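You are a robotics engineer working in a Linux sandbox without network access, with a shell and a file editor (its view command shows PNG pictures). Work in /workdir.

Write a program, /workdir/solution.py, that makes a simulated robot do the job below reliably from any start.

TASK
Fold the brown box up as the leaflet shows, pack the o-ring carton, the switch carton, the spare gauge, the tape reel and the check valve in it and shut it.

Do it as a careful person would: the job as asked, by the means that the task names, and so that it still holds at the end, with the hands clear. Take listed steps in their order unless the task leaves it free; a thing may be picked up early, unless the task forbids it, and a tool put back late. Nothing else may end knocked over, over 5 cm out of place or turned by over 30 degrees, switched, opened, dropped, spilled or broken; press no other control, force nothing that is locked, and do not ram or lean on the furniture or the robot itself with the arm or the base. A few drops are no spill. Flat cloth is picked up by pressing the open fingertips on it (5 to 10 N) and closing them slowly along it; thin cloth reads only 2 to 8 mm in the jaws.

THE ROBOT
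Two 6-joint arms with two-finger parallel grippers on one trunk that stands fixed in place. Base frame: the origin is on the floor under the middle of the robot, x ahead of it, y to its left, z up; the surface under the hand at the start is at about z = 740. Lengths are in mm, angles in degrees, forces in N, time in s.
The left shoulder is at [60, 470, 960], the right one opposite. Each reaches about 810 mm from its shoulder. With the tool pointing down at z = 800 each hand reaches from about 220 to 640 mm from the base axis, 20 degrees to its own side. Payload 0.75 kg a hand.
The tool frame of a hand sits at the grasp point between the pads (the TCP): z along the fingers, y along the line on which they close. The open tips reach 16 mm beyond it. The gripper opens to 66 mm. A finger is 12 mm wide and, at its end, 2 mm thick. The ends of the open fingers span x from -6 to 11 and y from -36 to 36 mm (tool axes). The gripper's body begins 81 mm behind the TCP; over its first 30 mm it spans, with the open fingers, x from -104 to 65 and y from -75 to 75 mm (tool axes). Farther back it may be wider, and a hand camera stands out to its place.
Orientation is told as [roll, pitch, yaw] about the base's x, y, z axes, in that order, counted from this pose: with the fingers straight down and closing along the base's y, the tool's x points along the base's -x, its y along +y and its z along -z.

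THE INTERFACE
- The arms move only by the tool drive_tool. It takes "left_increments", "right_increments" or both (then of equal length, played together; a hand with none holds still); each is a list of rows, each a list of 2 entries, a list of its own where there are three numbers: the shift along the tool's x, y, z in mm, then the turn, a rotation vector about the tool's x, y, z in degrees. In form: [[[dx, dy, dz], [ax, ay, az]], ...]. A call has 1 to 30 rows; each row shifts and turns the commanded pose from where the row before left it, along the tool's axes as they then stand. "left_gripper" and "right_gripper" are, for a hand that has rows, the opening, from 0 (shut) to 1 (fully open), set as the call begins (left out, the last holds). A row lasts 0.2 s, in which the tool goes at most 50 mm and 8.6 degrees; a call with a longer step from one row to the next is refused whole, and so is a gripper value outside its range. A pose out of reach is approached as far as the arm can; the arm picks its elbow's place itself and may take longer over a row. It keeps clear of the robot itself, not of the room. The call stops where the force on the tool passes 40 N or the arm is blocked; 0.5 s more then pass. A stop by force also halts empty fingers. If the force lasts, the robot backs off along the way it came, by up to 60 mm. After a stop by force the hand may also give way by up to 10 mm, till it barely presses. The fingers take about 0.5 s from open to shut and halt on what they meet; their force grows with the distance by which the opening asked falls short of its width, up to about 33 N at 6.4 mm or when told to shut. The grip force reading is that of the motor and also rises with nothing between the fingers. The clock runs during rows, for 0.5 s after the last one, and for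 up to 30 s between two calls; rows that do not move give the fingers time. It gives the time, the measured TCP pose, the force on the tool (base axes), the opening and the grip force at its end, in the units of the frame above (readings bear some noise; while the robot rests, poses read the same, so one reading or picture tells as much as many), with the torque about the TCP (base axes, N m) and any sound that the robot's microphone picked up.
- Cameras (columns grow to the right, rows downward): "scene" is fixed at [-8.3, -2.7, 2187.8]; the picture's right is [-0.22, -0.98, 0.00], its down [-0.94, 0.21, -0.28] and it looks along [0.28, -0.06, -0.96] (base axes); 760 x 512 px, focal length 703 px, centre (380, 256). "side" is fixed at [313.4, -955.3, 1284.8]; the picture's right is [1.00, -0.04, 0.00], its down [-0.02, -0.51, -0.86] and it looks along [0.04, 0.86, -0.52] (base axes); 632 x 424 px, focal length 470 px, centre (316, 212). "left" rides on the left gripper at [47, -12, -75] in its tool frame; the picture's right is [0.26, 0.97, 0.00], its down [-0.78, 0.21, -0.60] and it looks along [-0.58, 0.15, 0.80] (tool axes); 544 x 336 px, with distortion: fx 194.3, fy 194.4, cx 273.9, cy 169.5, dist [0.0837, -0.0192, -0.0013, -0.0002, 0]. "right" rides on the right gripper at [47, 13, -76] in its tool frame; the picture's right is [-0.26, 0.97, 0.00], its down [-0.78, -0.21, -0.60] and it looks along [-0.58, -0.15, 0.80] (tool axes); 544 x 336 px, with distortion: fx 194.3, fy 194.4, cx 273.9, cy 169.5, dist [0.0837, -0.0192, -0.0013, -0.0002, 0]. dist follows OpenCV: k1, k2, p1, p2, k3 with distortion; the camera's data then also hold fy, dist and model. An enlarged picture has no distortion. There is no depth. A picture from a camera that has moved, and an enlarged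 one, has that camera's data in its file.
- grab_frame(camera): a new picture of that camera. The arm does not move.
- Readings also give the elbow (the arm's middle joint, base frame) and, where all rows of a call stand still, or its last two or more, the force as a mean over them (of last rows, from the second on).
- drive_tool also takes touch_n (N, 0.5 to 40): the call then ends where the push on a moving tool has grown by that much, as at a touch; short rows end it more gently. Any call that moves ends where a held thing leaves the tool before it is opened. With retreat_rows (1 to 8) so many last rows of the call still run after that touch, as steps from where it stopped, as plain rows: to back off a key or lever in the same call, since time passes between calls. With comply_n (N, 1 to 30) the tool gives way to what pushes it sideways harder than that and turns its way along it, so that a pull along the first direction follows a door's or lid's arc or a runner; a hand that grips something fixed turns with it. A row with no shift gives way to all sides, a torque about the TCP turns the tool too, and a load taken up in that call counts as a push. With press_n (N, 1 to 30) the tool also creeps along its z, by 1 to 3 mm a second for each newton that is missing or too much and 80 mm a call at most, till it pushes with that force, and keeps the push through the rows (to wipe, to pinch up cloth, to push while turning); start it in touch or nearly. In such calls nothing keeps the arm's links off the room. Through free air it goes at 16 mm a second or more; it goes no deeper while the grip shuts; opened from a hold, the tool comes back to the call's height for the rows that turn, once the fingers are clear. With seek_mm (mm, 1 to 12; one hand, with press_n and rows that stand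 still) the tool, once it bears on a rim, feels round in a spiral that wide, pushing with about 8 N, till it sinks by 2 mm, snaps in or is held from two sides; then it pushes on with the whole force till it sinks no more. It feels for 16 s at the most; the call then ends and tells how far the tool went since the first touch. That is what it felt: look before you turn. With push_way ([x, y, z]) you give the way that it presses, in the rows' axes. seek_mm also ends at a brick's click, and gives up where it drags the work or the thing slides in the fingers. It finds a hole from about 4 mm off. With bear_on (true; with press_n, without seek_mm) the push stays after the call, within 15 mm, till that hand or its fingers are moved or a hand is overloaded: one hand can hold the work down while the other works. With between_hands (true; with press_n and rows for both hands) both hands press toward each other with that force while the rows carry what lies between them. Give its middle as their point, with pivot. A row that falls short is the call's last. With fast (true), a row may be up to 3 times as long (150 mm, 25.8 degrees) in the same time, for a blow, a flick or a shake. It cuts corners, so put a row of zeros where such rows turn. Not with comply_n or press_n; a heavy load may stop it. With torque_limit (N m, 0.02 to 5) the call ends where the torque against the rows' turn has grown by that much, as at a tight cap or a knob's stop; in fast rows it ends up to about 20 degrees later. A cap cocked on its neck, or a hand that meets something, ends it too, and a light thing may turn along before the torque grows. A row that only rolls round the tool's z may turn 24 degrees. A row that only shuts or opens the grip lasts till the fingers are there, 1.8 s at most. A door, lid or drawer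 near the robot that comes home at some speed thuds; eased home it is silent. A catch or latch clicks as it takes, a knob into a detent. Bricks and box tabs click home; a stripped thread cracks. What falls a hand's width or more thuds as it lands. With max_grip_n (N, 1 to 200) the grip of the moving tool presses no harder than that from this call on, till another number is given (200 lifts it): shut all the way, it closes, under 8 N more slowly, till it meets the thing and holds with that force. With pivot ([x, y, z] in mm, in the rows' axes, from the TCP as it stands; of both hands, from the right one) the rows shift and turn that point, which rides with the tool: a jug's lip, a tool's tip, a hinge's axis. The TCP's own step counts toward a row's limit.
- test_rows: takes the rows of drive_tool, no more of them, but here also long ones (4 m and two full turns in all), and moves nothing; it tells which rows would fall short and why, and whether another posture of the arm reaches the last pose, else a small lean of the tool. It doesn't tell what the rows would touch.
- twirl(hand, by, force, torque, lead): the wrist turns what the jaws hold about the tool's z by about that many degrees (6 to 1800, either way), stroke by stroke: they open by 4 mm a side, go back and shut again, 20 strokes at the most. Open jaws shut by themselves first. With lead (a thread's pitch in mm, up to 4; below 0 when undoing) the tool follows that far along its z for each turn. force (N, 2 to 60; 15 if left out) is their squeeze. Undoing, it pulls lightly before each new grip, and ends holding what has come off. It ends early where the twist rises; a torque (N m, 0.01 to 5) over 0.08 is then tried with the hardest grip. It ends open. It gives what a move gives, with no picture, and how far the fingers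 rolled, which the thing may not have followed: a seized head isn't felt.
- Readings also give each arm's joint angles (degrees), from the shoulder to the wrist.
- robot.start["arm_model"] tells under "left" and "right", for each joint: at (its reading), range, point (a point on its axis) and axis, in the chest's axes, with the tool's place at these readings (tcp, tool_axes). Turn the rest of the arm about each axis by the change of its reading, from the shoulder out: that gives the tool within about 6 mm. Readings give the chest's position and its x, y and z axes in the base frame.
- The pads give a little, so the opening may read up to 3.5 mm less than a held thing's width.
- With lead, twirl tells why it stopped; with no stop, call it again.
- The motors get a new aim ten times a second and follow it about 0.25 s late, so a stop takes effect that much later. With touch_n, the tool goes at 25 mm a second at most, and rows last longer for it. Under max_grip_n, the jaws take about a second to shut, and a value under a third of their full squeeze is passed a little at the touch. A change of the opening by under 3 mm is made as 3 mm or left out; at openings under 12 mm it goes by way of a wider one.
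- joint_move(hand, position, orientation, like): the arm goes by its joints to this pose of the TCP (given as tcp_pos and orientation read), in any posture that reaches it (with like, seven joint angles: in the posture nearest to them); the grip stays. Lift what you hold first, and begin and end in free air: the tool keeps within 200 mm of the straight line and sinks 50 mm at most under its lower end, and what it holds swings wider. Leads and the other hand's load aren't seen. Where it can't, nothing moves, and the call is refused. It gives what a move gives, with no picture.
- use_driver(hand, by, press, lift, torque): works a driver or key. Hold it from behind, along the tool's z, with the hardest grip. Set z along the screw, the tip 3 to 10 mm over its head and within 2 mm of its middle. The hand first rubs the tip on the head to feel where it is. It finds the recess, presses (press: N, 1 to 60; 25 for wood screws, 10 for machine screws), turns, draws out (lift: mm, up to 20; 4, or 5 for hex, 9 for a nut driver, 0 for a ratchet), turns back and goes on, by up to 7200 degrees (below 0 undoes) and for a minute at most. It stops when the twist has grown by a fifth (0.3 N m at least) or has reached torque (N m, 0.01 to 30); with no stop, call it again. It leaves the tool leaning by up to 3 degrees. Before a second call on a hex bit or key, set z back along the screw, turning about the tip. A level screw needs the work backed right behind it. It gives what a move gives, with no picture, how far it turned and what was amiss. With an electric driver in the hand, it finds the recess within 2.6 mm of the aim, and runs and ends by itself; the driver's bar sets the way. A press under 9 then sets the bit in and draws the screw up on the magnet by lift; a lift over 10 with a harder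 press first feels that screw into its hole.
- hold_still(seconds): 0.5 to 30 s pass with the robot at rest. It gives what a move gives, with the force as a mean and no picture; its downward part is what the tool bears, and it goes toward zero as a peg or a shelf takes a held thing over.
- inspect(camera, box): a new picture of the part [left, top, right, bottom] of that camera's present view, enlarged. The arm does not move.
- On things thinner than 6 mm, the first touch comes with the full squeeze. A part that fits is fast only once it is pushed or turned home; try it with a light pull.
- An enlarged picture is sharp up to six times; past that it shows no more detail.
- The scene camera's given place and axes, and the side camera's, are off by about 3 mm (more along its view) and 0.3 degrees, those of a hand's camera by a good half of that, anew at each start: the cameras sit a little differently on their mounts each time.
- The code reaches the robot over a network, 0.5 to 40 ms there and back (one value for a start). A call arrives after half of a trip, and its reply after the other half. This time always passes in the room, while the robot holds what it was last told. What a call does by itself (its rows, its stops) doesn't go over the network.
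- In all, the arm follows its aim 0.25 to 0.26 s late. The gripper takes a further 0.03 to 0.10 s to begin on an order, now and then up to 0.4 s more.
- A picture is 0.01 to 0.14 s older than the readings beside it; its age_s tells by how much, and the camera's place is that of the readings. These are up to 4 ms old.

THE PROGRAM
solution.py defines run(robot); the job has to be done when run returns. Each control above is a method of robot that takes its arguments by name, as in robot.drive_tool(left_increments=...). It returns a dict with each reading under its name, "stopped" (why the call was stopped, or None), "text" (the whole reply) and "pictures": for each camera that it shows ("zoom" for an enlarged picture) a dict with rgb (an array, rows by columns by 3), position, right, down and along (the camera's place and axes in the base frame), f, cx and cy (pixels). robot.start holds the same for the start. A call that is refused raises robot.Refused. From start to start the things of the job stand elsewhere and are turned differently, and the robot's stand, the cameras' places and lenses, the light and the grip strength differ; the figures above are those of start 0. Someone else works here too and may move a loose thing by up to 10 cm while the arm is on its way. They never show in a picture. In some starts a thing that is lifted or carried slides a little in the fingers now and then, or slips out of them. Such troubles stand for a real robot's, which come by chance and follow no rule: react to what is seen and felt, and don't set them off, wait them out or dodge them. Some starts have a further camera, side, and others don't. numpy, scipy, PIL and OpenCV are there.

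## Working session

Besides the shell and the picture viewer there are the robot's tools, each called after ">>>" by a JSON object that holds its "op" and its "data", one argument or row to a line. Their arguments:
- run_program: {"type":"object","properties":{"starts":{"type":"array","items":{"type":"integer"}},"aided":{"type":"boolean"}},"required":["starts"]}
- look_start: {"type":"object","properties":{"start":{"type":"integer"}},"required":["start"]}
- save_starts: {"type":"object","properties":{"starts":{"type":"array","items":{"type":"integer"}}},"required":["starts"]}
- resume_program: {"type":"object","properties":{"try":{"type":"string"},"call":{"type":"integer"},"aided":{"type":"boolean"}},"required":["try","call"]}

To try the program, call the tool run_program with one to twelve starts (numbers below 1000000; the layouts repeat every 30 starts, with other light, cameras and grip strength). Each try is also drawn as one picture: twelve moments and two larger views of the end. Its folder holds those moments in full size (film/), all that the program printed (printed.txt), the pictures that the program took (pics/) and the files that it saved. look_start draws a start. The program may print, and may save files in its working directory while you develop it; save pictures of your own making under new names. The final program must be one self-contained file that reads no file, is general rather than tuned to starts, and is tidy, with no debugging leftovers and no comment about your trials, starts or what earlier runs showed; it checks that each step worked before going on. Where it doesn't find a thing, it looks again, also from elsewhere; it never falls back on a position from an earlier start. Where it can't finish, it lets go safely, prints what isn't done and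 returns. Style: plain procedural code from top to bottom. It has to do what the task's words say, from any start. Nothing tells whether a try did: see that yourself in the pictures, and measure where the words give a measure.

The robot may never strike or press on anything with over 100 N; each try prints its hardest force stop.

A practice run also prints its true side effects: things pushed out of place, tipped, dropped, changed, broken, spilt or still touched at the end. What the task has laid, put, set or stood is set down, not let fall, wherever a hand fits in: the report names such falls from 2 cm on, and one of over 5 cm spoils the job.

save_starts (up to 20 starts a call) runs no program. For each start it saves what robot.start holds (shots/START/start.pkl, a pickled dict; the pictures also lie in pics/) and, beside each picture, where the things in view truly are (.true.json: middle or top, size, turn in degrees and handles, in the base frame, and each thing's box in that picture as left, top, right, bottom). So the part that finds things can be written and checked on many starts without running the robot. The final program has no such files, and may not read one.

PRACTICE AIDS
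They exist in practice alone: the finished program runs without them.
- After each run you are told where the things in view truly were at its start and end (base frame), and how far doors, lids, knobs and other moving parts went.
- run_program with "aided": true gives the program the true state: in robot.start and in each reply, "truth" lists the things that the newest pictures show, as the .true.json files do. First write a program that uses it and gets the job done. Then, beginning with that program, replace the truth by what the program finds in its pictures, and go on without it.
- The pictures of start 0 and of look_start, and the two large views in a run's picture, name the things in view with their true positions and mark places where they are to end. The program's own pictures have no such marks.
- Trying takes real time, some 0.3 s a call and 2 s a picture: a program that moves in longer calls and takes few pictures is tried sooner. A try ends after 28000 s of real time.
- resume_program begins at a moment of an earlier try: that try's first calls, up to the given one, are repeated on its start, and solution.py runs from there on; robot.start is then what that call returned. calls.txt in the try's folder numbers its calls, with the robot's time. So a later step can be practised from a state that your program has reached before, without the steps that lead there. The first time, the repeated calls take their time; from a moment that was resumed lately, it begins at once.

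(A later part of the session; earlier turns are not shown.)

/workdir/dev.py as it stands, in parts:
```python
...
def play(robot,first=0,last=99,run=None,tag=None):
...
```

```bash
cd /workdir; cat > solution.py <<'E'
for f in ('core','box','plan','see','find','ops','pack','lid','main','dev'): exec(open(f'/workdir/{f}.py').read())
def run(robot):
    play(robot)
E
cat see.py pack.py lid.py plan.py
```

```text
def opening(hand):
    return S.reply[hand + "_gripper_width"]


def note_mounts(start):
    """Each hand camera's pose in its tool's axes."""
    S.mount, S.slip = {}, {hand: np.zeros(3) for hand in HANDS}
    for hand in HANDS:
        (p, R), (axes, eye) = forward(hand, read_joints(hand))[:2], camera_of(start["pictures"][hand])
        S.mount[hand] = (R.T @ axes, R.T @ (eye - p))


def hand_view(hand):
    """A view from a hand's camera, with the joint angles at which it was taken."""
    reply = S.robot.grab_frame(camera=hand)
    heard(reply)
    picture = reply["pictures"][hand]
    axes, eye = camera_of(picture)
    R = Rotation.from_matrix(axes @ S.mount[hand][0].T).as_matrix()
    p = eye - R @ S.mount[hand][1]
    q = inverse(hand, p, R)[0]
    hulls = hand_hulls(*true_pose(hand, q), opening(hand))[:2] + arm_hulls(other(hand))
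    view = view_of(picture, hand_camera(hand, q + S.offset[hand]), hulls)
    view.hand, view.q = hand, q
    return view


def hand_camera(hand, q):
    p, R = forward(hand, q)[:2]
    return R @ S.mount[hand][0], p + R @ (S.mount[hand][1] + S.slip[hand])


def scene_view(centre=None, half=0.0):
    """A view from the overhead camera: all of it, or enlarged about a place."""
    if centre is None:
        reply = S.robot.grab_frame(camera="scene")
        S.scene = picture = reply["pictures"]["scene"]
    else:
        corners = project(S.scene, shifted(camera_of(S.scene), S.scene_error),
                          centre + half * np.array([[1, 0, 0], [0, 1, 0], [-1, 0, 0], [0, -1, 0]]))
        middle, radius = corners.mean(0), np.linalg.norm(corners - corners.mean(0), axis=1).max()
        limit = np.array(S.scene["rgb"].shape[1::-1])
        box = np.concatenate([np.clip(middle - radius, 0, limit - 20), np.clip(middle + radius, 20, limit)])
        reply = S.robot.inspect(camera="scene", box=box.astype(int).tolist())
        picture = reply["pictures"]["zoom"]
    heard(reply)
    view = view_of(picture, shifted(camera_of(picture), S.scene_error), arm_hulls("left") + arm_hulls("right"))
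    view.hand = None
    return view


def search_box(view):
    """Find the box, folded as it is known to be, anywhere on the table."""
    score, xs, ys = from_above(view, view.brown, TABLE, 4.0)
    score, best = np.pad(score, 100), (-np.inf,)
    for yaw in range(0, 360, 3):
        shape = np.zeros((201, 201), np.uint8)
        for name, (R, t) in placed({**S.box, "x": 0, "y": 0, "yaw": yaw}).items():
            corners = np.array(PANELS[name][3]) @ R[:2, :2].T + t[:2]
            cv2.fillConvexPoly(shape, np.round(corners[:, ::-1] / 4 + 100).astype(np.int32), 1)
        pattern = 2.0 * shape - cv2.dilate(shape, np.ones((9, 9)))
        _, value, _, (column, row) = cv2.minMaxLoc(cv2.matchTemplate(score, pattern.astype(np.float32), cv2.TM_CCORR))
        best = max(best, (value / abs(pattern).sum(), xs[row], ys[column], yaw))
    S.box.update(x=best[1], y=best[2], yaw=best[3])
    return best[0] > 0.5


def correct(hand, change):
    """Take a hand's joints to be off by so much more."""
    arm = S.arm[hand]
    loaded = inverse(hand, *arm.goal[:2])[0] + change
    S.offset[hand] = S.offset[hand] + change
    arm.goal = (*forward(hand, loaded)[:2], arm.goal[2])


def fit_box(views, spreads, reaches):
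    """Fit the named measures of the box to views, and with them the joints of the hands that took them."""
    names, before = list(spreads), dict(S.box)

    def model(numbers):
        box = {**before, **{name: before[name] + change for name, change in zip(names, numbers)}}
        return box, [hand_camera(view.hand, view.q + S.offset[view.hand] + slack) if view.hand else shifted(view.camera, slack)
                     for view, slack in zip(views, numbers[len(names):].reshape(-1, 6))]
    slack = [[0.15, 0.3, 0.3, 0.6, 0.6, 0.6] if view.hand else [0.01, 0.01, 0.01, 0.2, 0.2, 0.2] for view in views]
    numbers, doubt, agree = fit(views, model, [*spreads.values(), *np.ravel(slack)], reaches)
    S.box, cameras = model(numbers)
    seen(views, cameras, numbers[len(names):], agree)
    for view, slack in zip(views, numbers[len(names):].reshape(-1, 6)):
        if view.hand:
            correct(view.hand, slack)
    return agree


def covered(view, poses):
    """The pixels of a view that the box's outline covers: 1 for each that is brown, -1 for bare table."""
    shape = np.zeros(view.brown.shape, np.uint8)
    for name, (R, t) in poses.items():
        corners = np.array(PANELS[name][3], float) @ R[:, :2].T + t
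        if ((corners - view.camera[1]) @ view.camera[0][:, 2]).min() > 15:
            cv2.fillConvexPoly(shape, np.round(project(view.picture, view.camera, corners) * 8).astype(np.int32), 1, shift=3)
    return view.brown[shape > 0]


def flutes(view, poses, name):
    """How many mm of a panel's outer edge show the corrugation's light and dark pattern where they should."""
    if name[:-1] not in FLUTED:
        return 0.0
    (x, y0, y1), (R, t) = FLUTED[name[:-1]], poses[name]
    grid = np.stack(np.meshgrid(x if name[-1] == "+" else -x, np.arange(y0, y1, 0.5), (-0.8, 0, 0.8)), -1)[:, 0]
    pixels = project(view.picture, view.camera, grid.reshape(-1, 3) @ R.T + t).reshape(-1, 3, 2).astype(np.float32)
    shade = np.log(cv2.remap(view.picture["rgb"][..., 0], pixels, None, cv2.INTER_LINEAR, borderMode=cv2.BORDER_REPLICATE) + 10.0)
    ripple = np.median(abs(shade - cv2.blur(shade, (1, 15))), 0).mean()
    return (y1 - y0) * max(0.0, ripple - 0.03) / 0.1


FLUTED = {"side": (154.4, -80, 80), "front ear": (152.6, -122, -88), "back ear": (152.6, 88, 122), "wing": (141.5, 198, 276)}


def scan(views, name, low, high):
    """Set a fold to the angle at which its outline, edges and corrugation fit best."""
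    def score(view, poses):
        edges = sum(len(found[1]) for found in find_edges(view, view.camera, poses, 2, family(name)))
        if view.hand:
            return edges
        pixel = np.linalg.norm(view.camera[1] - box_point(0, 0)) / view.picture["f"]
        return edges + covered(view, poses).sum() * pixel**2 / 16 + 3 * flutes(view, poses, name)
    angles = np.arange(low, high + 1, 1.0 if views[0].hand else 2.0)
    scores = [sum(score(view, placed({**S.box, name: angle})) for view in views) - 0.1 * abs(angle - S.box[name]) for angle in angles]
    S.box[name] = angles[np.argmax(np.convolve(np.pad(scores, 1, "edge"), [1, 2, 1], "valid"))]


def overhead(names, least):
    """An enlarged view from above of these panels."""
    poses = placed(S.box)
    points = np.vstack([GRIDS[name] @ poses[name][0].T + poses[name][1] for name in names])
    middle = (points.min(0) + points.max(0)) / 2
    return scene_view(middle, max(least, np.linalg.norm(points - middle, axis=1).max() + 10))


def look_over(*changed):
    """With the hands out of the way, see from above where the box lies and how these folds stand."""
    park()
    views = [overhead(PANELS, 200)]
    fit_box(views, {"x": 10, "y": 10, "yaw": 4, **dict.fromkeys(changed, 10)}, (24, 16, 10, 6, 3))
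    note("   cover %.2f" % covered(views[0], placed(S.box)).mean())
    if covered(views[0], placed(S.box)).mean() < 0.6:
        if not search_box(scene_view()):
            raise Trouble("the box is not to be seen")
        views = [overhead(PANELS, 200)]
        fit_box(views, {"x": 10, "y": 10, "yaw": 4}, (24, 16, 10, 6, 3))
    if changed:
        views.append(overhead(changed, 150))
        for name in changed:
            scan(views, name, -70 if "ear" in name else 0.01, 126 if "ear" in name else S.box[name] + 40)
        fit_box(views, {"x": 2, "y": 2, "yaw": 1, **dict.fromkeys(changed, 0.5)}, (4, 3, 2))


def look_close(*hands, low=None):
    """Bring these hands and the box to agree, by the hands' own cameras; also measure a panel that lies low."""
    views, spreads = [hand_view(hand) for hand in hands], {"x": 1.5, "y": 1.5, "yaw": 0.4}
    spreads.update({name: 5 if name == low else 1 for name in list(PANELS)[1:] if S.box[name] or name == low})
    fit_box(views, spreads, (10, 6, 4, 3))
    if low:
        views[0].camera = hand_camera(hands[0], views[0].q + S.offset[hands[0]])
        scan(views, low, 0.01, max(40, S.box[low] + 15))
        fit_box(views, {**spreads, low: 1}, (4, 3))


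def seen(views, cameras, slack=None, agree=None):
    pass


def finger_slip(hand, views):
    """How far a hand's camera sits off its stated place, from the outline of the open fingertips."""
    points, along = [], []
    for s in (1, -1):
        corners = np.array([(10.1, s * 45.2, -22), (6.5, s * 33, 0), (-4, s * 33, 0), (-11.8, s * 35.1, -22)])
        for a, b in zip(corners, corners[1:]):
            points += list(np.linspace(a, b, 12)[2:-2])
            along += [s * unit(a - b)] * 8
    points, picture, (axes, eye) = np.array(points), views[0].picture, S.mount[hand]
    bright = np.max([view.picture["rgb"].max(2) for view in views], 0).astype(np.float32)
    dark = np.clip(1.25 - 1.5 * bright / np.median(bright[:100]), 0, 1)
    slip = np.zeros(3)
    for reach in (14, 8, 4, 3):
        pixels, normal = normals(picture, (axes, eye + slip), points, np.array(along))
        pixels, good = edge_near(dark, pixels, normal, reach)
        slip = least_squares(lambda d: np.r_[((project(picture, (axes, eye + d), points) - pixels) * normal).sum(1)[good], d / 8],
                             slip, loss="soft_l1", f_scale=0.5).x
    return slip


def park(hands=HANDS):
    """Take hands up and out to their own sides."""
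    poses = {hand: (np.array([330.0, -SENSE[hand] * 560, 1020.0]), lean(SENSE[hand] * 10, 5)) for hand in hands}
    away = [hand for hand in hands if np.linalg.norm(S.arm[hand].goal[0] - poses[hand][0]) > 40]
    for hand in away:
        rise(hand)
    if away:
        drive({hand: swing(hand, poses[hand]) for hand in away})
    for hand in away:
        take_over(hand)


def rise(hand, height=830.0):
    p = S.arm[hand].goal[0]
    if p[2] < height - 1:
        move(hand, (p, None, np.zeros(3)), p + (height - p[2]) * UP, wait=0)


def calibrate():
    """Find the blank, and learn from it how far the joints and cameras are off."""
    S.scene_error, S.box = np.zeros(6), flat_box(0, 0, 0)
    park()
    if not any(search_box(scene_view()) for _ in range(3)):
        raise Trouble("the blank is not to be seen")
    fit_box([scene_view()], {"x": 10, "y": 10, "yaw": 4}, (10, 6, 3, 2))
    overhead, views = scene_view(box_point(0, 70), 330), []
    for hand in HANDS:
        s = -SENSE[hand]
        for x, y, z, facing, azimuth, tilt in ((330, 280, 880, -50, 0, 0), (480, 210, 850, -115, -45, 15), (440, 60, 860, -90, -10, 25),
                                               (310, 70, 850, -15, -90, 20), (330, 150, 890, -45, 135, 15), (380, 200, 830, -75, -100, 25)):
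            R = lean(s * azimuth, tilt, s * (azimuth - facing))
            drive({hand: swing(hand, (np.array([x, s * y + 0.5 * S.box["y"], z]), R))}, {hand: 66}, wait=4)
            views.append(hand_view(hand))
        S.slip[hand] = finger_slip(hand, views[-6:])
        park([hand])

    def model(numbers):
        offset = dict(zip(HANDS, (numbers[3:9], numbers[9:15])))
        box = flat_box(*(numbers[:3] + [S.box[name] for name in POSE]))
        return box, [hand_camera(view.hand, view.q + offset[view.hand]) for view in views]
    numbers, _, agree = fit(views, model, [8, 8, 0.6] + [1, 1.5, 1.5, 3, 3, 3] * 2, (36, 30, 22, 14, 8, 5, 3, 3))
    S.box, cameras = model(numbers)
    seen(views, cameras)
    if sum(agree.values()) < 600:
        raise Trouble("the hand cameras do not show the blank")
    correct("left", numbers[3:9])
    correct("right", numbers[9:15])
    S.scene_error = fit([overhead], lambda numbers: (S.box, [shifted(overhead.camera, numbers)]),
                        [0.3, 0.3, 0.3, 3, 3, 6], (30, 20, 10, 5, 3))[0]
    survey(scene_view())
    S.things = {}


def grip_pose(name, place, floor, flip, tilt, side, twist, gap):
    """Fingers astride a thing, so far apart from it; leaning along it by tilt and across it by side."""
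    _, width, height = THINGS[name][0]
    across = rot_z(np.radians(place[2] + twist + flip))[:, 1]
    R = turn(np.cross(across, UP), side) @ turn(across, tilt) @ frame(-UP, across)
    width = min(66, width + gap + (0 if name in ("tape reel", "spare gauge") else 0.4 * abs(twist)))
    low = 4 + abs(R[2]) @ [5.5, width / 2, 0]
    return np.array([*place[:2], TABLE + floor + height / 2]) + R[:, 2] * (height / 2 - low) / -R[2, 2], R, width


def grips(name, exact):
    """Ways to grip a thing, each with how much it is disliked; exact ones tell how it lies in the fingers."""
    x, y, yaw = S.things[name]
    twists = {"tape reel": range(0, 180, 15), "spare gauge": (-30, -15, 0, 15, 30)}.get(name, (0,) if exact else (-25, 0, 25))
    price = {"tape reel": 0, "spare gauge": 1 / 60}.get(name, 1 / 18)
    return [((tilt / 35) ** 2 + (side / 9) ** 2 + (price * twist) ** 2, hand, flip, tilt, side, twist)
            for hand in HANDS if np.linalg.norm(SHOULDER[hand][:2] - (x, y)) < 760
            for flip in (0, 180) for tilt in (-40, -30, -20, -10, 0, 10, 20, 30, 40) for side in (-8, 0, 8) for twist in twists]


def plan_carry(name, targets, exact):
    """The best way to take a thing to one of some places (dislike, x, y, yaw): cost, hand, grip, place."""
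    obstacles, start = [around(name), (card_points(S.box), 1, 8)], S.things[name]

    def taking(hand, *way):
        pose = grip_pose(name, start, floor, *way, 26)
        return [raised(pose, 70), raised(pose, 35), pose]
    floor, best = floor_at(start), (np.inf, None, None, None)
    for cost, (hand, flip, tilt, side, twist) in ranked(grips(name, exact), taking, obstacles, 4)[:12]:
        def putting(hand, x, y, yaw):
            pose = grip_pose(name, (x, y, yaw - twist), 3, flip, tilt, 0, twist, 8)
            return [raised(pose, 70), raised(pose, 35), pose]
        more, (_, x, y, yaw) = ranked([(dislike, hand, *place) for dislike, *place in targets], putting, obstacles)[0]
        best = min(best, (cost + more, hand, (flip, tilt, side, twist), (x, y, yaw - twist)), key=lambda b: b[0])
    return best


def carry(name, plan, height):
    """Take a thing up and set it down elsewhere; False if it was not where it had been seen, or got away."""
    _, hand, (flip, tilt, side, twist), target = plan
    width, floor = THINGS[name][0][1], floor_at(S.things[name])
    note("carry", name, round(plan[0], 2), hand, plan[2], np.array(target))
    p, R, gap = grip_pose(name, S.things[name], floor, flip, tilt, side, twist, 26)
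    park([other(hand)])
    go({hand: (p - 30 * R[:, 2] + 40 * UP, R, 66)})
    found = refine(hand_view(hand), name, (0, *S.things[name]), 25)
    shift, spin = np.subtract(found[1:3], S.things[name][:2]), (found[3] - S.things[name][2] + 90) % 180 - 90
    note("  seen", round(found[0], 2), shift, spin)
    if found[0] < 0.6 or np.linalg.norm(shift) > 15 or abs(spin) > 20:
        del S.things[name]
        return False
    place = (*found[1:3], S.things.pop(name)[2] + spin)
    p, R, gap = grip_pose(name, place, floor, flip, tilt, side, twist, 26)
    move(hand, (p + 30 * UP, R), pace=12, grip=gap)
    settle(hand)
    move(hand, p, pace=6)
    settle(hand, 1.5, 1)
    move(hand, grip=0, wait=7, max_grip_n=16)
    show(hand, "gripped")

    def holding():
        return width - 6 < opening(hand) < gap - 3
    if holding():
        q, Q, _ = grip_pose(name, target, floor_at(target), flip, tilt, 0, twist, 0)
        move(hand, p + 10 * UP, p + height * UP, pace=10, wait=0)
        way = swing(hand, (q + height * UP, Q), 3)
        drive({hand: [(np.array([*point[:2], p[2] + height]), axes, push) for point, axes, push in way]}, wait=3)
        show(hand, "over")
    if not holding():
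        move(hand, grip=gap, wait=3, max_grip_n=200)
        rise(hand)
        return False
    settle(hand)
    move(hand, q + 15 * UP, pace=10, wait=0)
    move(hand, q, (q, None, -2 * UP), pace=4)
    show(hand, "down")
    move(hand, (q, None, REST), grip=min(66, width + 8), wait=4)
    move(hand, q + 25 * UP, pace=8, wait=0)
    rise(hand)
    S.things[name] = target
    return True


def footprint(boxes):
    """The faces of the hull round the blank as it lies in these ways."""
    corners = [np.array(PANELS[name][3]) @ R[:2, :2].T + t[:2] for box in boxes for name, (R, t) in placed(box).items()]
    return ConvexHull(np.vstack(corners)).equations


def free_places(name, zone):
    """Places where a thing can wait outside a zone, lying along the line to the nearer shoulder."""
    grid = np.mgrid[280:641:30, -580:581:20].reshape(2, -1).T.astype(float)
    apart = np.min([np.linalg.norm(grid - place[:2], axis=1) for n, place in S.things.items() if n != name] + [np.full(len(grid), 200.0)], 0)
    margins, places = np.column_stack([(grid @ zone[:, :2].T + zone[:, 2]).max(1), apart, inland(*grid.T)]), []
    for (x, y), (clear, apart, edge) in zip(grid, margins):
        away = [x, y] - SHOULDER[HANDS[int(y < 0)]][:2]
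        dislike = (shortfall(clear, 70, 110) + shortfall(apart, 75, 110) + shortfall(edge, 35, 70)
                   + ((np.linalg.norm(away) - 400) / 200) ** 2 + np.hypot(*np.subtract((x, y), S.things[name][:2])) / 500)
        places += [(dislike, x, y, np.degrees(np.arctan2(away[1], away[0])) + flip) for flip in (0, 180)]
    return sorted(places)[:12]


def box_places(name):
    """Places in the box for a thing, in the row that is nearer to the hand on its side."""
    group, across = ROWS[name]
    length = 56 if name == "spare gauge" else THINGS[name][0][0]
    rows = (73 - length / 2, length / 2 - 62)
    row = rows[int((group == "left") != (np.cos(np.radians(S.box["yaw"])) > 0))]
    others, places = around(name)[0], []
    for x, y, flip in [(x, y, flip) for y in rows for x in across + np.arange(-96, 97, 6) for flip in (1, -1)]:
        place = (*box_point(x, y - 7 * flip * (name == "spare gauge"))[:2], S.box["yaw"] + 90 * flip)
        if abs(x) + THINGS[name][0][1] / 2 < 76:
            gap = cKDTree(others).query(body(name, *place))[0].min()
            places.append((abs(x - across) / 12 + 3 * (y != row) + shortfall(gap, 4, 9), *place))
    return sorted(places)[:8]


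ROWS = {"tape reel": ("left", -36), "o-ring carton": ("left", 38), "spare gauge": ("right", -46),
        "switch carton": ("right", 6), "check valve": ("right", 52)}


# How the lid comes over: the angles of the back wall and of the lid's crease, and how far from that it is pushed.
SWING = np.array([(0, 0, 125), (42, 24, 120), (70, 29, 80), (90, 38, 40), (90, 64, 40), (90, 80, 40), (90, 90, 40)], float)


def lid_state(k, flap=None):
    back, lid = (np.interp(k, range(len(SWING)), [S.box[name], *column[1:]]) for name, column in zip(("back", "lid"), SWING.T))
    return {**S.box, "back": back, "lid": lid, "flap": S.box["flap"] if flap is None else flap}


def front_hand():
    return HANDS[int(np.cos(np.radians(S.box["yaw"])) > 0)]


def clash(poses, boxes, skip):
    """How near a hand comes to the card, other than the panels it is to touch, as both move."""
    names = [name for name in PANELS if name not in skip]
    return shortfall(min(room(pose, card_points(box, names)) for pose, box in zip(poses, boxes)), 0, 10)


def poke_pose(name, box, spot, way, veer, tilt, roll):
    """Shut fingertips on a spot of a panel's outer face, leaning toward the box's back (1) or front (-1)."""
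    R, t = placed(box)[name]
    axes = lean(S.box["yaw"] + 90 * way + veer, tilt, roll)
    tip = R @ [*spot, -1.5] + t + axes @ (np.tanh(4 * R[:, 2] @ axes) * [-5.5, -2, 0])
    while name == "lid" and room((tip, axes, 0), np.linspace((-30, 302.5, 0), (30, 302.5, 0), 13) @ R.T + t) < 1:
        tip -= R[:, 2]
    return tip + max(0.0, TABLE + 18 - tip[2]) * UP, axes, 0


def rim_pose(*way):
    return poke_pose("rim", S.box, (0, -145), 1, *way)


def push_pose(k, *way):
    return poke_pose("lid", lid_state(k), (0, 139.6 + np.interp(k, range(len(SWING)), SWING[:, 2])), -1, *way)


def tuck_pose(k, flap, *way):
    return poke_pose("flap", lid_state(k, flap), (0, 325), 1, *way)


def plan_lid():
    """How one hand holds the rim and tucks the flap in, and how the other pushes the lid over."""
    pushes, tucks = (0, 1, 2, 3, 4, 6), ((4, None), (4, 115), (5, 105))

    def push_poses(hand, *way):
        return [push_pose(k, *way) for k in pushes]

    def tuck_poses(hand, *way):
        return [tuck_pose(*state, *way) for state in tucks] + [rim_pose(*way)]
    leans = [(veer, tilt, roll) for veer in (-30, -15, 0, 15, 30) for tilt in (50, 57) for roll in (0, 180)]
    push = ranked([((way[0] / 40) ** 2 + clash(push_poses(0, *way), map(lid_state, pushes), ["lid", "flap"]), other(front_hand()), *way)
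                   for way in leans], push_poses, [around()])[0]
    tuck = ranked([((way[0] / 30) ** 2 + clash(tuck_poses(0, *way), [lid_state(*state) for state in tucks], ["flap"]), front_hand(), *way)
                   for way in leans], tuck_poses, [around()])[0]
    return push[0] + tuck[0], push[1], tuck[1]


def hold_rim(hand, *way):
    p, R, _ = rim_pose(*way)
    move(hand, (p + 8 * UP, R), pace=10)
    settle(hand)
    move(hand, p, (p, R, -12 * UP), pace=4)


def flap_pose(shift, slant, lag, flip, k):
    """Fingers astride the flap as the lid is lifted; they lag behind its turn by so many degrees."""
    R, t = placed(lid_state(k, S.box["flap"] - lag * k))["flap"]
    return R @ [shift, 329, 0] + t, frame(turn(R[:, 2], slant) @ -R[:, 1], flip * R[:, 2]), 10


def lift_lid():
    """With the box held by its rim, take the lid by its flap and lift it so that it stays off the table."""
    def poses(hand, *way):
        p, R, _ = flap_pose(*way, 0)
        return [(p - 40 * R[:, 2], R, 30)] + [flap_pose(*way, k) for k in (0, 0.5, 1)]
    options = [((slant / 40) ** 2 + (shift / 50) ** 2 + (lag / 25) ** 2, other(front_hand()), shift, slant, lag, flip)
               for shift in (-30, 0, 30) for slant in (-30, -15, 0, 15, 30) for lag in (0, 7, 14, 21) for flip in (1, -1)]
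    (cost, (hand, *way)), hold = ranked(options, poses, [around()])[0], plan_lid()[2]
    note("lift", round(cost, 2), hand, way, hold)
    go({hand: poses(hand, *way)[0], hold[0]: raised(rim_pose(*hold[1:]), 30)})
    look_close(*HANDS)
    hold_rim(*hold)
    move(hand, flap_pose(*way, 0)[:2], pace=8)
    move(hand, grip=0, wait=7, max_grip_n=10)
    snap("grip", 250, hand)
    move(hand, *[flap_pose(*way, k)[:2] for k in np.linspace(0, 1, 20)], pace=10)
    snap("up", 250, hand)
    move(hand, *[flap_pose(*way, k)[:2] for k in np.linspace(1, 0.4, 10)], pace=10)
    move(hand, grip=30, wait=3)
    p, R, _ = S.arm[hand].goal
    move(hand, p - 50 * R[:, 2], pace=12, wait=0)
    let_go(hold[0])
    S.box.update(lid_state(0.35))


def shut_lid():
    """Push the lid over, guide its flap in behind the front wall and press it shut."""
    cost, (back, *push_way), (front, *tuck_way) = plan_lid()
    note("lid", round(cost, 2), push_way, tuck_way)
    rear = unit(box_point(0, 1) - box_point(0, 0))

    def push(k, force=0.0):
        return (*push_pose(k, *push_way)[:2], force * placed(lid_state(k))["lid"][0][:, 2])

    def tuck(k, flap, gap=0.0):
        (p, R, _), inward = tuck_pose(k, flap, *tuck_way), placed(lid_state(k, flap))["flap"][0][:, 2]
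        return p - gap * inward, R, (flap - S.box["flap"]) / 20 * inward
    p, R, _ = push(0)
    p -= min(8.0, p[2] - TABLE - 18) * UP
    go({back: (p + 80 * rear + 20 * UP, R, 0), front: raised(rim_pose(*tuck_way), 30)})
    look_close(front)
    hold_rim(front, *tuck_way)
    move(back, p + 80 * rear, p, pace=10)
    snap("under", 250, back)
    for k in (1, 2, 3, 4):
        move(back, *[push(j, 0.4 * j) for j in np.linspace(k - 1, k, 10)], pace=7)
        snap("push", 220, back)
    p = S.arm[front].goal[0]
    move(front, (p, None, REST), p + 6 * UP, p + 10 * UP - 45 * rear, tuck(4, S.box["flap"], 25), tuck(4, S.box["flap"], 10), pace=8)
    settle(front)
    snap("near", 150, front)
    move(front, *[tuck(4, flap) for flap in np.linspace(S.box["flap"], 115, 12)], pace=4)
    snap("tucked", 150, front)
    show(back)
    steps = np.linspace(0, 1, 10)
    drive({front: route(front, [tuck(4 + j, 115 - 10 * j) for j in steps], 5), back: route(back, [push(4 + j, 2) for j in steps], 5)})
    snap("in", 150, front)
    p, R, _ = S.arm[front].goal
    move(front, (p - 50 * R[:, 2], R, REST), pace=8, wait=0)
    snap("left", 150, back)
    move(back, *[push(k, 2) for k in np.linspace(5, 6, 6)], push(6, 8), pace=4)
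    snap("pressed", 150, back)
    let_go(back)
    snap("end", 150, back)
    S.box.update(lid_state(6, 90), **{"wing+": 90, "wing-": 90})


def hand_solid(width):
    """The faces of a hand's convex parts, their corners, and points all over them, in tool axes."""
    width = round(width / 11) * 11
    if width not in SOLIDS:
        parts = hand_hulls(np.zeros(3), np.eye(3), width)
        faces = [np.unique(ConvexHull(part).equations.round(3), axis=0) for part in parts]
        grid = np.mgrid[-104:66:14, -75:76:15, -216:1:12].reshape(3, -1).T.astype(float)
        depth = np.min([(grid @ f[:, :3].T + f[:, 3]).max(1) for f in faces], 0)
        SOLIDS[width] = faces, np.vstack(parts), np.vstack(parts + [grid[(depth <= 1) & (depth > -11)]])
    return SOLIDS[width]


SOLIDS = {}


def room(pose, points):
    """How far a hand (place, axes, opening) is from the nearest of some points."""
    local = (points - pose[0]) @ pose[1]
    local = local[(abs(local - [-20, 0, -108]) < [145, 135, 168]).all(1)]
    if not len(local):
        return 60.0
    return min((local @ f[:, :3].T + f[:, 3]).max(1).min() for f in hand_solid(pose[2])[0])


def hand_points(poses):
    """Points all over a hand as it takes these poses."""
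    points = np.vstack([p + hand_solid(width)[2] @ R.T for p, R, width in poses])
    return points[np.unique(np.round(points / 12) @ [1e6, 1e3, 1], return_index=True)[1]]


def panel_grid(name):
    corners = np.array(PANELS[name][3], float)
    grid = np.mgrid[-160:160:12, -200:350:12].reshape(2, -1).T
    rim = [np.linspace(a, b, int(np.linalg.norm(b - a) / 7) + 2) for a, b in zip(corners, np.roll(corners, -1, 0))]
    points = np.vstack(rim + [grid[within(name, grid, -4)]])
    return np.column_stack([points, np.zeros(len(points))])


GRIDS = {name: panel_grid(name) for name in PANELS}


def card_points(box, names=PANELS):
    """Points on those parts of the named panels that stand off the table."""
    poses = placed(box)
    points = np.vstack([GRIDS[name] @ poses[name][0].T + poses[name][1] for name in names])
    return points[points[:, 2] > TABLE + 10]


def family(name):
    """A panel and all that hang on it."""
    return [name] + [n for child in PANELS if PANELS[child][0] == name for n in family(child)]


def shortfall(value, least, wanted):
    """0 for a margin as wide as wanted, 1 for the least that will do, and steeply more below that."""
    k = max(0.0, (wanted - value) / (wanted - least))
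    return k * k if k <= 1 else 10 * k


def strain(hand, poses):
    """How near an arm comes to its limits, to its stand or to the table in a series of poses."""
    solved = [inverse(hand, p, R) for p, R, _ in poses]
    q, span = np.array([s[0] for s in solved]), max(s[1] for s in solved)
    corners = np.vstack([p + (lambda c: c[c[:, 2] < -1])(hand_solid(width)[1]) @ R.T for p, R, width in poses])
    return (shortfall(-span, -594, -555) + shortfall(-q[:, 1].max(), -68, -60)
            + shortfall(q[:, 4].min(), 12, 25) + shortfall(-q[:, 4].max(), -121, -108)
            + shortfall(-abs(q[:, [3, 5]]).max(), -168, -150) + shortfall(-abs(np.diff(q, axis=0)).max(), -70, -25)
            + shortfall(np.maximum(corners[:, 0] - 175, corners[:, 2] - 855).min(), 0, 15)
            + shortfall(corners[:, 2].min() - TABLE, 5, 15))


def ranked(options, poses_of, obstacles, within=1):
    """Options (dislike, hand, ...) with their costs, best first; obstacles are (points, least, wanted)."""
    trials = [(option, poses_of(*option[1:])) for option in options]
    trials = sorted([(option[0] + strain(option[1], poses) + 0.5 * S.setbacks * S.chance.random(), option, poses)
                     for option, poses in trials], key=lambda trial: trial[0])
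    results, best = [], np.inf
    for cost, option, poses in trials:
        if cost > best + within:
            break
        cost += sum(shortfall(min(room(pose, points) for pose in poses), least, wanted) for points, least, wanted in obstacles)
        results.append((cost, option[1:]))
        best = min(best, cost)
    return sorted(results, key=lambda r: r[0])


def around(skip=None):
    """The leaflet and the loose things, as an obstacle."""
    return np.vstack([S.leaflet] + [body(name, *place) for name, place in S.things.items() if name != skip]), 2, 15
```

```bash
cd /workdir; cat box.py find.py; nproc; free -g
```

```text
# The blank in its own axes (y toward the lid): parent, a point on the crease, way outward, outline.
def mirrored(outline):
    return [(-x, y) for x, y in outline][::-1]


SIDE = [(101.5, -83.2), (154.4, -83.2), (154.4, 83.2), (101.5, 83.2)]
EAR = [(104.8, 83.3), (152.6, 83.3), (152.6, 122.6), (142.6, 143.1), (104.8, 143.1)]
FRONT_EAR = [(x, -y) for x, y in EAR][::-1]
WING = [(97, 146), (105, 147.4), (114.9, 153.7), (124, 164), (133, 178), (141.7, 195.4), (141.3, 278.5), (97, 295.8)]
PANELS = {
    "base": (None, (0, 0), (0, 1), [(-101.5, -86.5), (101.5, -86.5), (101.5, 86.5), (-101.5, 86.5)]),
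    "side+": ("base", (101.5, 0), (1, 0), SIDE),
    "side-": ("base", (-101.5, 0), (-1, 0), mirrored(SIDE)),
    "front ear+": ("side+", (0, -83.25), (0, -1), FRONT_EAR),
    "front ear-": ("side-", (0, -83.25), (0, -1), mirrored(FRONT_EAR)),
    "back ear+": ("side+", (0, 83.25), (0, 1), EAR),
    "back ear-": ("side-", (0, 83.25), (0, 1), mirrored(EAR)),
    "front": ("base", (0, -86.5), (0, -1), [(-103, -139.5), (103, -139.5), (103, -86.5), (-103, -86.5)]),
    "rim": ("front", (0, -139.5), (0, -1), [(-99, -146.3), (99, -146.3), (99, -139.5), (-99, -139.5)]),
    "inner": ("rim", (0, -146.3), (0, -1), [(-96, -197.5), (96, -197.5), (99, -146.3), (-99, -146.3)]),
    "back": ("base", (0, 86.5), (0, 1), [(-101.2, 86.5), (101.2, 86.5), (101.2, 139.6), (-101.2, 139.6)]),
    "lid": ("back", (0, 139.6), (0, 1), [(-97.3, 139.6), (97.3, 139.6), (97.3, 302.5), (-97.3, 302.5)]),
    "wing+": ("lid", (97, 0), (1, 0), WING),
    "wing-": ("lid", (-97, 0), (-1, 0), mirrored(WING)),
    "flap": ("lid", (0, 302.5), (0, 1), [(-92, 302.5), (92, 302.5), (80, 347), (-80, 347)]),
}
POSE = ["x", "y", "yaw"]


def within(name, points, margin=0.0):
    """Which of these points, in the blank's axes, lie on a panel."""
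    a = np.array(PANELS[name][3], float)
    along = np.roll(a, -1, 0) - a
    out = np.column_stack([along[:, 1], -along[:, 0]]) / np.linalg.norm(along, axis=1)[:, None]
    return (points[:, :2] @ out.T - (a * out).sum(1) <= margin).all(1)


def cut_edges(name):
    """Points every few mm along the cut edges of a panel, each with its outward direction."""
    corners, rows = np.array(PANELS[name][3], float), []
    for a, b in zip(corners, np.roll(corners, -1, 0)):
        n, along = max(1, int(np.linalg.norm(b - a) / 4)), unit(b - a)
        rows += [[*(a + (b - a) * (k + 0.5) / n), 0, along[1], -along[0], 0] for k in range(n)]
    rows = np.array(rows)
    keep = ~np.any([within(other, rows[:, :3] + rows[:, 3:]) for other in PANELS], 0)
    if name == "inner":
        rows[(rows[:, 1] < -197) & (abs(abs(rows[:, 0]) - 55.5) < 16), 1] -= 3.0
    return rows[keep]


EDGES = {name: cut_edges(name) for name in PANELS}


def flat_box(x, y, yaw):
    return {**dict.fromkeys(list(PANELS)[1:], 0.0), "x": x, "y": y, "yaw": yaw}


def placed(box):
    """Rotation and shift that take each panel from the blank's axes to where it is."""
    poses = {"base": (rot_z(np.radians(box["yaw"])), np.array([box["x"], box["y"], TABLE + 1.5]))}
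    for name, (parent, point, (dx, dy), _) in list(PANELS.items())[1:]:
        R, t = poses[parent]
        bent, point = R @ turn((dy, -dx, 0), box[name]), np.array([*point, 0.0])
        poses[name] = (bent, t + R @ point - bent @ point)
    return poses


def hand_hulls(p, R, opening):
    """Corner points of the convex parts of a hand."""
    def block(*rings):
        return p + np.array([(x, y, z) for xs, ys, z in rings for x in xs for y in ys], float) @ R.T
    w = opening / 2
    fingers = [block(((-6, 6), (s * w, s * (w + 2)), 0), ((-21, 25), (s * (w + 3), s * (w + 24)), -55),
                     ((-25, 30), (s * (w + 4), s * (w + 24)), -88)) for s in (1, -1)]
    return fingers + [block(((-15, 35), (-75, 75), -88), ((-15, 35), (-75, 75), -117)),
                      block(((-104, 40), (-27, 27), -117), ((-104, 40), (-27, 27), -160)),
                      block(((45, 65), (-25, 25), -83), ((20, 65), (-25, 25), -117)),
                      block(((-35, 35), (-35, 35), -117), ((-35, 35), (-35, 35), -216))]


def other(hand):
    return HANDS[hand == "left"]


def arm_hulls(hand, pose=None, width=None):
    """Corner points of the convex parts of a hand and its arm, where they are or would be."""
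    p, R = pose or where(hand)
    _, _, elbow, wrist = forward(hand, inverse(hand, p, R)[0])
    cube = 32 * np.array([(x, y, z) for x in (-1, 1) for y in (-1, 1) for z in (-1, 1)])
    links = [np.vstack([a + cube, b + cube]) for a, b in ((wrist, elbow), (elbow, SHOULDER[hand]))]
    return hand_hulls(p, R, opening(hand) if width is None else width) + links


def box_point(x, y, z=0.0):
    """A place given in the box's axes, z from the table."""
    return rot_z(np.radians(S.box["yaw"])) @ [x, y, z] + [S.box["x"], S.box["y"], TABLE]


def camera_of(picture):
    return np.column_stack([picture[k] for k in ("right", "down", "along")]), np.array(picture["position"], float)


def project(picture, camera, points):
    """Pixel places of points."""
    local = (points - camera[1]) @ camera[0]
    x, y = local[:, :2].T / np.maximum(local[:, 2], 1.0)
    k1, k2, p1, p2 = picture.get("dist", np.zeros(5))[:4]
    r2 = np.minimum(x * x + y * y, 3.2)
    radial = 1 + k1 * r2 + k2 * r2 * r2
    x, y = x * radial + 2 * p1 * x * y + p2 * (r2 + 2 * x * x), y * radial + p1 * (r2 + 2 * y * y) + 2 * p2 * x * y
    return np.column_stack([picture["cx"] + picture["f"] * x, picture["cy"] + picture.get("fy", picture["f"]) * y])


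def cardness(rgb):
    """High on the card's faces, near zero on the table and on cut edges."""
    red, green, blue = cv2.split(cv2.GaussianBlur(rgb.astype(np.float32), (0, 0), 0.6))
    table, card = (blue > 1.15 * red) & (blue > 40), (red > 1.35 * blue) & (red > 50) & (green > 0.65 * red)
    level = red - (np.median(red[table] / blue[table]) if table.sum() > 200 else 0.6) * blue
    return level / (np.median(level[card]) if card.sum() > 200 else 100.0)


def first_hit(poses, eye, points, skip=None):
    """At what fraction of the way from the eye to each point a panel is met (inf for none)."""
    best = np.full(len(points), np.inf)
    for name, (R, t) in poses.items():
        if name != skip:
            origin, rays = (eye - t) @ R, (points - eye) @ R
            for face in (1.5, -1.5):
                k = (face - origin[2]) / np.where(abs(rays[:, 2]) < 1e-6, 1e-6, rays[:, 2])
                best = np.where((k > 0) & within(name, origin + k[:, None] * rays), np.minimum(best, k), best)
    return best


def edge_near(image, pixels, normal, reach):
    """Where the image falls most steeply along each normal, and whether that is a clear edge."""
    width = max(1.0, reach / 4)
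    steps, n = np.arange(-reach - width, reach + width + 0.1, 0.5), int(2 * width)
    grid = (pixels[:, None] + steps[:, None] * normal[:, None]).astype(np.float32)
    total = cv2.remap(image, grid, None, cv2.INTER_LINEAR, borderValue=np.nan)
    blind = np.cumsum(np.isnan(total), 1)
    total = np.cumsum(np.clip(np.nan_to_num(total), -0.2, 1.3), 1)
    step = (2 * total[:, n:-n] - total[:, :-2 * n] - total[:, 2 * n:]) / n
    step[blind[:, 2 * n:] > blind[:, :-2 * n]] = 0
    offsets = steps[n:-n] + 0.25
    k = np.clip(np.argmax(step * (1 - 0.3 * (offsets / reach) ** 2), 1), 1, len(offsets) - 2)
    before, peak, after = (step[np.arange(len(k)), k + d] for d in (-1, 0, 1))
    shift = offsets[k] + 0.25 * (before - after) / np.minimum(before - 2 * peak + after, -1e-6)
    good = (peak > 0.2) & (peak >= np.maximum(before, after)) & (np.minimum(before, after) > 0)
    return pixels + shift[:, None] * normal, good


def normals(picture, camera, points, along):
    """Pixel places of points on edges, and the unit normals of the edges there."""
    pixels = project(picture, camera, points)
    tangent = project(picture, camera, points + along) - pixels
    return pixels, tangent[:, ::-1] * [1, -1] / (np.linalg.norm(tangent, axis=1)[:, None] + 1e-9)


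def find_edges(view, camera, poses, reach, names=tuple(PANELS)[1:]):
    """Look for the box's cut edges near where they should be: (panel, points, pixels, normals)."""
    found, eye, width = [], camera[1], max(1.0, reach / 4)
    for name in names:
        R, t = poses[name]
        facing = np.sign((eye - t) @ R[:, 2])
        local = EDGES[name][:, :3] + 1.5 * facing * UP
        points, out = local @ R.T + t, EDGES[name][:, 3:] @ R.T
        pixels, normal = normals(view.picture, camera, points, np.cross(R[:, 2], out))
        scale = ((project(view.picture, camera, points + out) - pixels) * normal).sum(1)
        normal, scale = normal * np.sign(scale)[:, None], abs(scale) + 1e-6
        cut = ((project(view.picture, camera, points - 3 * facing * R[:, 2]) - pixels) * normal).sum(1)
        clear = np.isinf(first_hit(poses, eye, points + out * (2 * width / scale)[:, None], name))
        good = (clear | (cut > 1.5 * width)) & (first_hit(poses, eye, points, name) > 0.99)
        good &= (25 * scale > 2 * width) & ((points - eye) @ camera[0][:, 2] > 20)
        if good.any():
            pixels, seen = edge_near(view.card, pixels[good], normal[good], reach)
            found.append((name, local[good][seen], pixels[seen], normal[good][seen]))
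    return found


def fit(views, model, spread, reaches):
    """Adjust numbers, each of a known spread about zero, till the box's edges lie on those in the views.

    The model gives, for these numbers, the box and each view's camera. Also returned: the numbers'
    remaining spread, and for each panel how many edge points agree.
    """
    def misses(numbers, edges):
        box, cameras = model(numbers)
        poses = placed(box)
        return np.concatenate([np.zeros(0)] + [
            ((project(view.picture, camera, local @ poses[name][0].T + poses[name][1]) - pixels) * normal).sum(1)
            for view, camera, found in zip(views, cameras, edges) for name, local, pixels, normal in found])
    numbers, spread = np.zeros(len(spread)), np.array(spread, float)
    for reach in reaches:
        box, cameras = model(numbers)
        edges = [find_edges(view, camera, placed(box), reach) for view, camera in zip(views, cameras)]
        miss = misses(numbers, edges)
        slopes = np.array([misses(numbers + 0.01 * e * spread, edges) - miss for e in np.eye(len(spread))]).T / 0.01
        change, noise = np.zeros(len(spread)), max(0.6, reach / 6)
        for soft in (6, 4, 3, 2, 1.5, 1, 1):
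            weight = 0.3 / noise**2 / (1 + ((miss + slopes @ change) / (soft * noise)) ** 2) ** 2
            normal = slopes.T @ (slopes * weight[:, None]) + np.eye(len(spread))
            change = np.linalg.solve(normal, -slopes.T @ (miss * weight) - numbers / spread)
        numbers += change * spread
    names = np.array([name for found in edges for name, local, _, _ in found for _ in local])
    agree = abs(miss + slopes @ change) < 1.0
    return numbers, spread * np.sqrt(np.diag(np.linalg.inv(normal))), {n: int(agree[names == n].sum()) for n in PANELS}


def view_of(picture, camera, hulls):
    """A picture made ready for fitting, blind where the robot's parts stand before the lens."""
    card = cardness(picture["rgb"])
    blind = np.zeros(card.shape, np.uint8)
    for corners in hulls:
        k = np.linspace(0, 1, 6)[:, None, None, None]
        points = (k * corners[:, None] + (1 - k) * corners[None]).reshape(-1, 3)
        points = points[(points - camera[1]) @ camera[0][:, 2] > 15]
        if len(points) > 2:
            pixels = np.clip(project(picture, camera, points), -3000, 4000)
            cv2.fillConvexPoly(blind, cv2.convexHull(pixels.astype(np.int32)), 1)
    dark = picture["rgb"].max(2) < 0.55 * np.percentile(picture["rgb"].max(2), 75)
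    card[cv2.dilate(cv2.dilate(blind, np.ones((11, 11))) & dark, np.ones((5, 5))) > 0] = np.nan
    red, green, blue = cv2.split(cv2.GaussianBlur(picture["rgb"].astype(np.float32), (0, 0), 1.0))
    brown = ((red > 1.4 * blue) & (green > 0.65 * red) & (red > 0.95 * green)).astype(np.float32) - (blue > 1.05 * red)
    return SimpleNamespace(picture=picture, camera=camera, card=card, brown=brown * ~np.isnan(card))


def shifted(camera, numbers):
    """A camera turned about its own place (degrees, base axes) and shifted."""
    return turn(numbers[:3], 1) @ camera[0], camera[1] + numbers[3:6]


# Each thing: length, width and height, and how it looks from above (colour, then a rectangle or a disc).
CLOTH, CARD, WHITE, PRINT = (74, 100, 98), (85, 70, 38), (195, 198, 163), (142, 146, 115)
THINGS = {
    "tape reel": ((52, 52, 17), [((46, 81, 124), 0, 0, 26), (WHITE, 0, 0, 19), ((45, 50, 37), 0, 0, 6.5)]),
    "o-ring carton": ((60, 40, 20), [((140, 45, 29), -30, -20, 30, 20), (WHITE, -27, 1, 27, 17),
                                     (PRINT, -24, 5, 24, 13), ((167, 110, 85), -22, -12, 22, -5)]),
    "spare gauge": ((42, 42, 22), [((130, 115, 50), 18, -5, 35, 5), ((35, 40, 32), 0, 0, 21), ((182, 187, 158), 0, 0, 19)]),
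    "switch carton": ((65, 30, 20), [((37, 110, 45), -32.5, -15, 32.5, 15), (WHITE, -29.5, 0, 29.5, 12.5),
                                     (PRINT, -26, 3, 26, 9), ((103, 148, 92), -9, -9, 9, -4)]),
    "check valve": ((68, 24, 20), [((50, 80, 105), -34, -7, 34, 7), ((112, 122, 94), -31, -7.5, 31, 7.5),
                                   ((127, 136, 104), -20, -12, 20, 12), (WHITE, -15, -7, 15, 7), (PRINT, -13, -3, 13, 3)]),
}


def hues(rgb):
    """Lightness and two colour differences, on which the light's strength and cast are only offsets."""
    red, green, blue = cv2.split(np.log(rgb.astype(np.float32) + 20))
    return cv2.merge([0.3 * (red + green + blue), 1.5 * (red - green), 0.75 * (red + green) - 1.5 * blue])


def is_cloth(rgb):
    red, green, blue = cv2.split(rgb.astype(np.float32))
    return (blue > 1.12 * red) & (green > 1.1 * red) & (blue > 0.8 * green) & (blue < 1.25 * green) & (blue > 35)


def from_above(view, image, z, step, middle=(500, 0), half=(400, 700)):
    """An image of a view laid out on a level plane; also the x and y of its rows and columns."""
    xs, ys = (np.arange(m - h, m + h, step) for m, h in zip(middle, half))
    grid = np.stack([*np.meshgrid(xs, ys, indexing="ij"), np.full((len(xs), len(ys)), z)], -1)
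    pixels = project(view.picture, view.camera, grid.reshape(-1, 3)).reshape(len(xs), len(ys), 2)
    return cv2.remap(image, pixels.astype(np.float32), None, cv2.INTER_LINEAR), xs, ys


def outside(shape, points):
    """How far points lie outside a rectangle or a disc."""
    if len(shape) == 3:
        return np.linalg.norm(points - shape[:2], axis=-1) - shape[2]
    return np.maximum(shape[:2] - points, points - shape[2:]).max(-1)


def body(name, x, y, yaw):
    """Points all through a thing that lies at this place."""
    grid = np.mgrid[-36:37:4, -28:29:4].reshape(2, -1).T.astype(float)
    grid = grid[np.min([outside(shape, grid) for _, *shape in THINGS[name][1]], 0) <= 1.5]
    points = np.vstack([np.insert(grid, 2, z, 1) for z in (8, THINGS[name][0][2] + 2)])
    return points @ rot_z(np.radians(yaw)).T + [x, y, TABLE]


def painted(name, yaw, step, ground):
    """A thing as it looks from above, and the weight of each pixel of that."""
    n = int(44 / step)
    grid = np.mgrid[-n:n + 1, -n:n + 1].transpose(1, 2, 0) * step @ rot_z(np.radians(yaw))[:2, :2]
    image, nearest = np.zeros((2 * n + 1, 2 * n + 1, 3)) + ground, np.inf
    for colour, *shape in THINGS[name][1]:
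        image += np.clip(0.5 - outside(shape, grid) / (1.5 * step), 0, 1)[..., None] * (colour - image)
        nearest = np.minimum(nearest, outside(shape, grid))
    return hues(image), np.interp(nearest, (0, 1, 6, 7), (1, 0.5, 0.5, 0))


def likeness(image, pattern, weight):
    """How like a pattern an image is at each place, 1 at the most."""
    def total(a, b):
        return cv2.matchTemplate(a, b.astype(np.float32), cv2.TM_CCORR)
    weight = weight / weight.sum()
    mean = (pattern * weight[..., None]).sum((0, 1))
    means = np.dstack([total(plane, weight) for plane in cv2.split(image)])
    spread, wanted = total((image * image).sum(2), weight) - (means * means).sum(2), (((pattern - mean) ** 2).sum(2) * weight).sum()
    return (total(image, (pattern - mean) * weight[..., None]) / np.sqrt(wanted * np.maximum(spread, 0.3 * wanted))
            - (means - mean) ** 2 @ [0.2, 0.6, 0.6])


def match(view, name, middle, half, step, yaws, allowed=None):
    """The place and turn at which a thing best fits a view, on the table or on the card: (likeness, x, y, yaw)."""
    rgb, n, best = view.picture["rgb"], int(44 / step), (-1.0, 0, 0, 0)
    cloth = rgb[is_cloth(rgb)]
    for floor, ground in ((0, CLOTH), (3, CARD)):
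        image, xs, ys = from_above(view, rgb, TABLE + floor + THINGS[name][0][2], step, middle, np.add(half, 44))
        image = hues(image * (CLOTH / np.median(cloth, 0) if len(cloth) > 500 else 1.0))
        places = np.meshgrid(xs[n:-n], ys[n:-n], indexing="ij")
        free = (floor_at(places) == floor) & (allowed(*places) if allowed else True)
        for yaw in ([0] if name == "tape reel" else yaws) if free.any() else []:
            _, value, _, (column, row) = cv2.minMaxLoc(likeness(image, *painted(name, yaw, step, ground)) * free)
            best = max(best, (value, xs[row + n], ys[column + n], yaw))
    return best


def floor_at(place):
    """How thick the card is under a place, or under many."""
    points = np.column_stack([np.ravel(place[0]), np.ravel(place[1]), np.zeros(np.size(place[0]))])
    on = [within(name, (points + TABLE * UP - t) @ R) for name, (R, t) in placed(S.box).items() if R[2, 2] > 0.99 and t[2] < TABLE + 30]
    return 3.0 * np.any(on, 0).reshape(np.shape(place[0]))


def patches(mask, share):
    """The convex hull of those patches of a mask that have at least this share of the largest one's area."""
    _, labels, stats, _ = cv2.connectedComponentsWithStats(mask)
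    kept = np.isin(labels, 1 + np.flatnonzero(stats[1:, 4] >= share * stats[1:, 4].max())).astype(np.uint8)
    return cv2.fillConvexPoly(np.zeros_like(kept), cv2.convexHull(cv2.findNonZero(kept)), 1)


def survey(view):
    """Note the table's top, and the leaflet that leans back on it."""
    rgb, xs, ys = from_above(view, view.picture["rgb"], TABLE, 5.0, (560, 0), (440, 800))
    rgb, square = cv2.medianBlur(rgb, 3), np.ones((5, 5))
    cloth = cv2.morphologyEx(is_cloth(rgb).astype(np.uint8), cv2.MORPH_OPEN, square)
    top, (column, row, width, depth) = np.zeros_like(cloth), cv2.boundingRect(patches(cloth, 0.005))
    top[row:row + depth, column:column + width] = 1
    paper = cv2.dilate(top, np.ones((81, 1))) & (rgb.min(2) > 1.15 * np.median(rgb[cloth > 0][:, 2]))
    sheet = patches(cv2.morphologyEx(paper, cv2.MORPH_CLOSE, square), 1.0)
    rows, columns = (index[::7] for index in np.nonzero(sheet))
    height = 0.75 * (xs[rows] - xs[sheet.argmax(0)[columns]])
    points, eye = np.column_stack([xs[rows], ys[columns], np.full(len(rows), TABLE)]), view.camera[1]
    S.leaflet = (points + (eye - points) * (height / (eye[2] - TABLE))[:, None])[height < 200]
    S.table = SimpleNamespace(xs=xs, ys=ys, front=xs[row], edge=5.0 * cv2.distanceTransform(top & ~sheet, cv2.DIST_L2, 5))


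def inland(x, y):
    """How far places are from the table's edges and the leaflet."""
    t = S.table
    return t.edge[np.clip(np.searchsorted(t.xs, x), 0, len(t.xs) - 1), np.clip(np.searchsorted(t.ys, y), 0, len(t.ys) - 1)]


def refine(view, name, found, half):
    """A closer fit of a thing near where it was found."""
    rough = match(view, name, found[1:3], (half, half), 1.5, range(0, 360, 10))
    return match(view, name, rough[1:3], (3, 3), 0.75, rough[3] + np.arange(-8, 9, 2))


def search(view, name):
    """The likeliest place of a thing on the table, apart from where the others are."""
    def allowed(x, y):
        return np.all([np.hypot(x - a, y - b) > 22 for n, (a, b, _) in S.things.items() if n != name] + [inland(x, y) > 0], 0)
    return match(view, name, (500, 0), (400, 700), 2.5, range(0, 360, 15), allowed)


def find_things():
    """See from above where the things are now; for one that does not show, look with the hands' cameras too."""
    park()
    view, known, S.things = scene_view(), S.things, {}
    for name, place in known.items():
        found = match(view, name, place[:2], (6, 6), 1.5, place[2] + np.arange(-10, 11, 5))
        if found[0] > 0.62:
            S.things[name] = place
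    for name in [name for name in THINGS if name not in S.things]:
        found = search(view, name)
        found = refine(scene_view(np.array([*found[1:3], TABLE + 20]), 110), name, found, 20)
        if found[0] > 0.6:
            S.things[name] = found[1:]
    for hand, x, y in [(hand, x, -SENSE[hand] * y) for hand in HANDS for x, y in ((330, 470), (480, 400), (400, 120))]:
        if len(S.things) < len(THINGS):
            drive({hand: swing(hand, (np.array([x, y, 930.0]), lean(SENSE[hand] * 20, 20, 180)))}, {hand: 66}, wait=4)
            view = hand_view(hand)
            for name in [name for name in THINGS if name not in S.things]:
                found = refine(view, name, search(view, name), 10)
                if found[0] > 0.68:
                    S.things[name] = found[1:]
            park()
    seen_things()


def seen_things():
    pass
2
               total        used        free      shared  buff/cache   available
Mem:               3           0           3           0           0           3
Swap:              0           0           0
```

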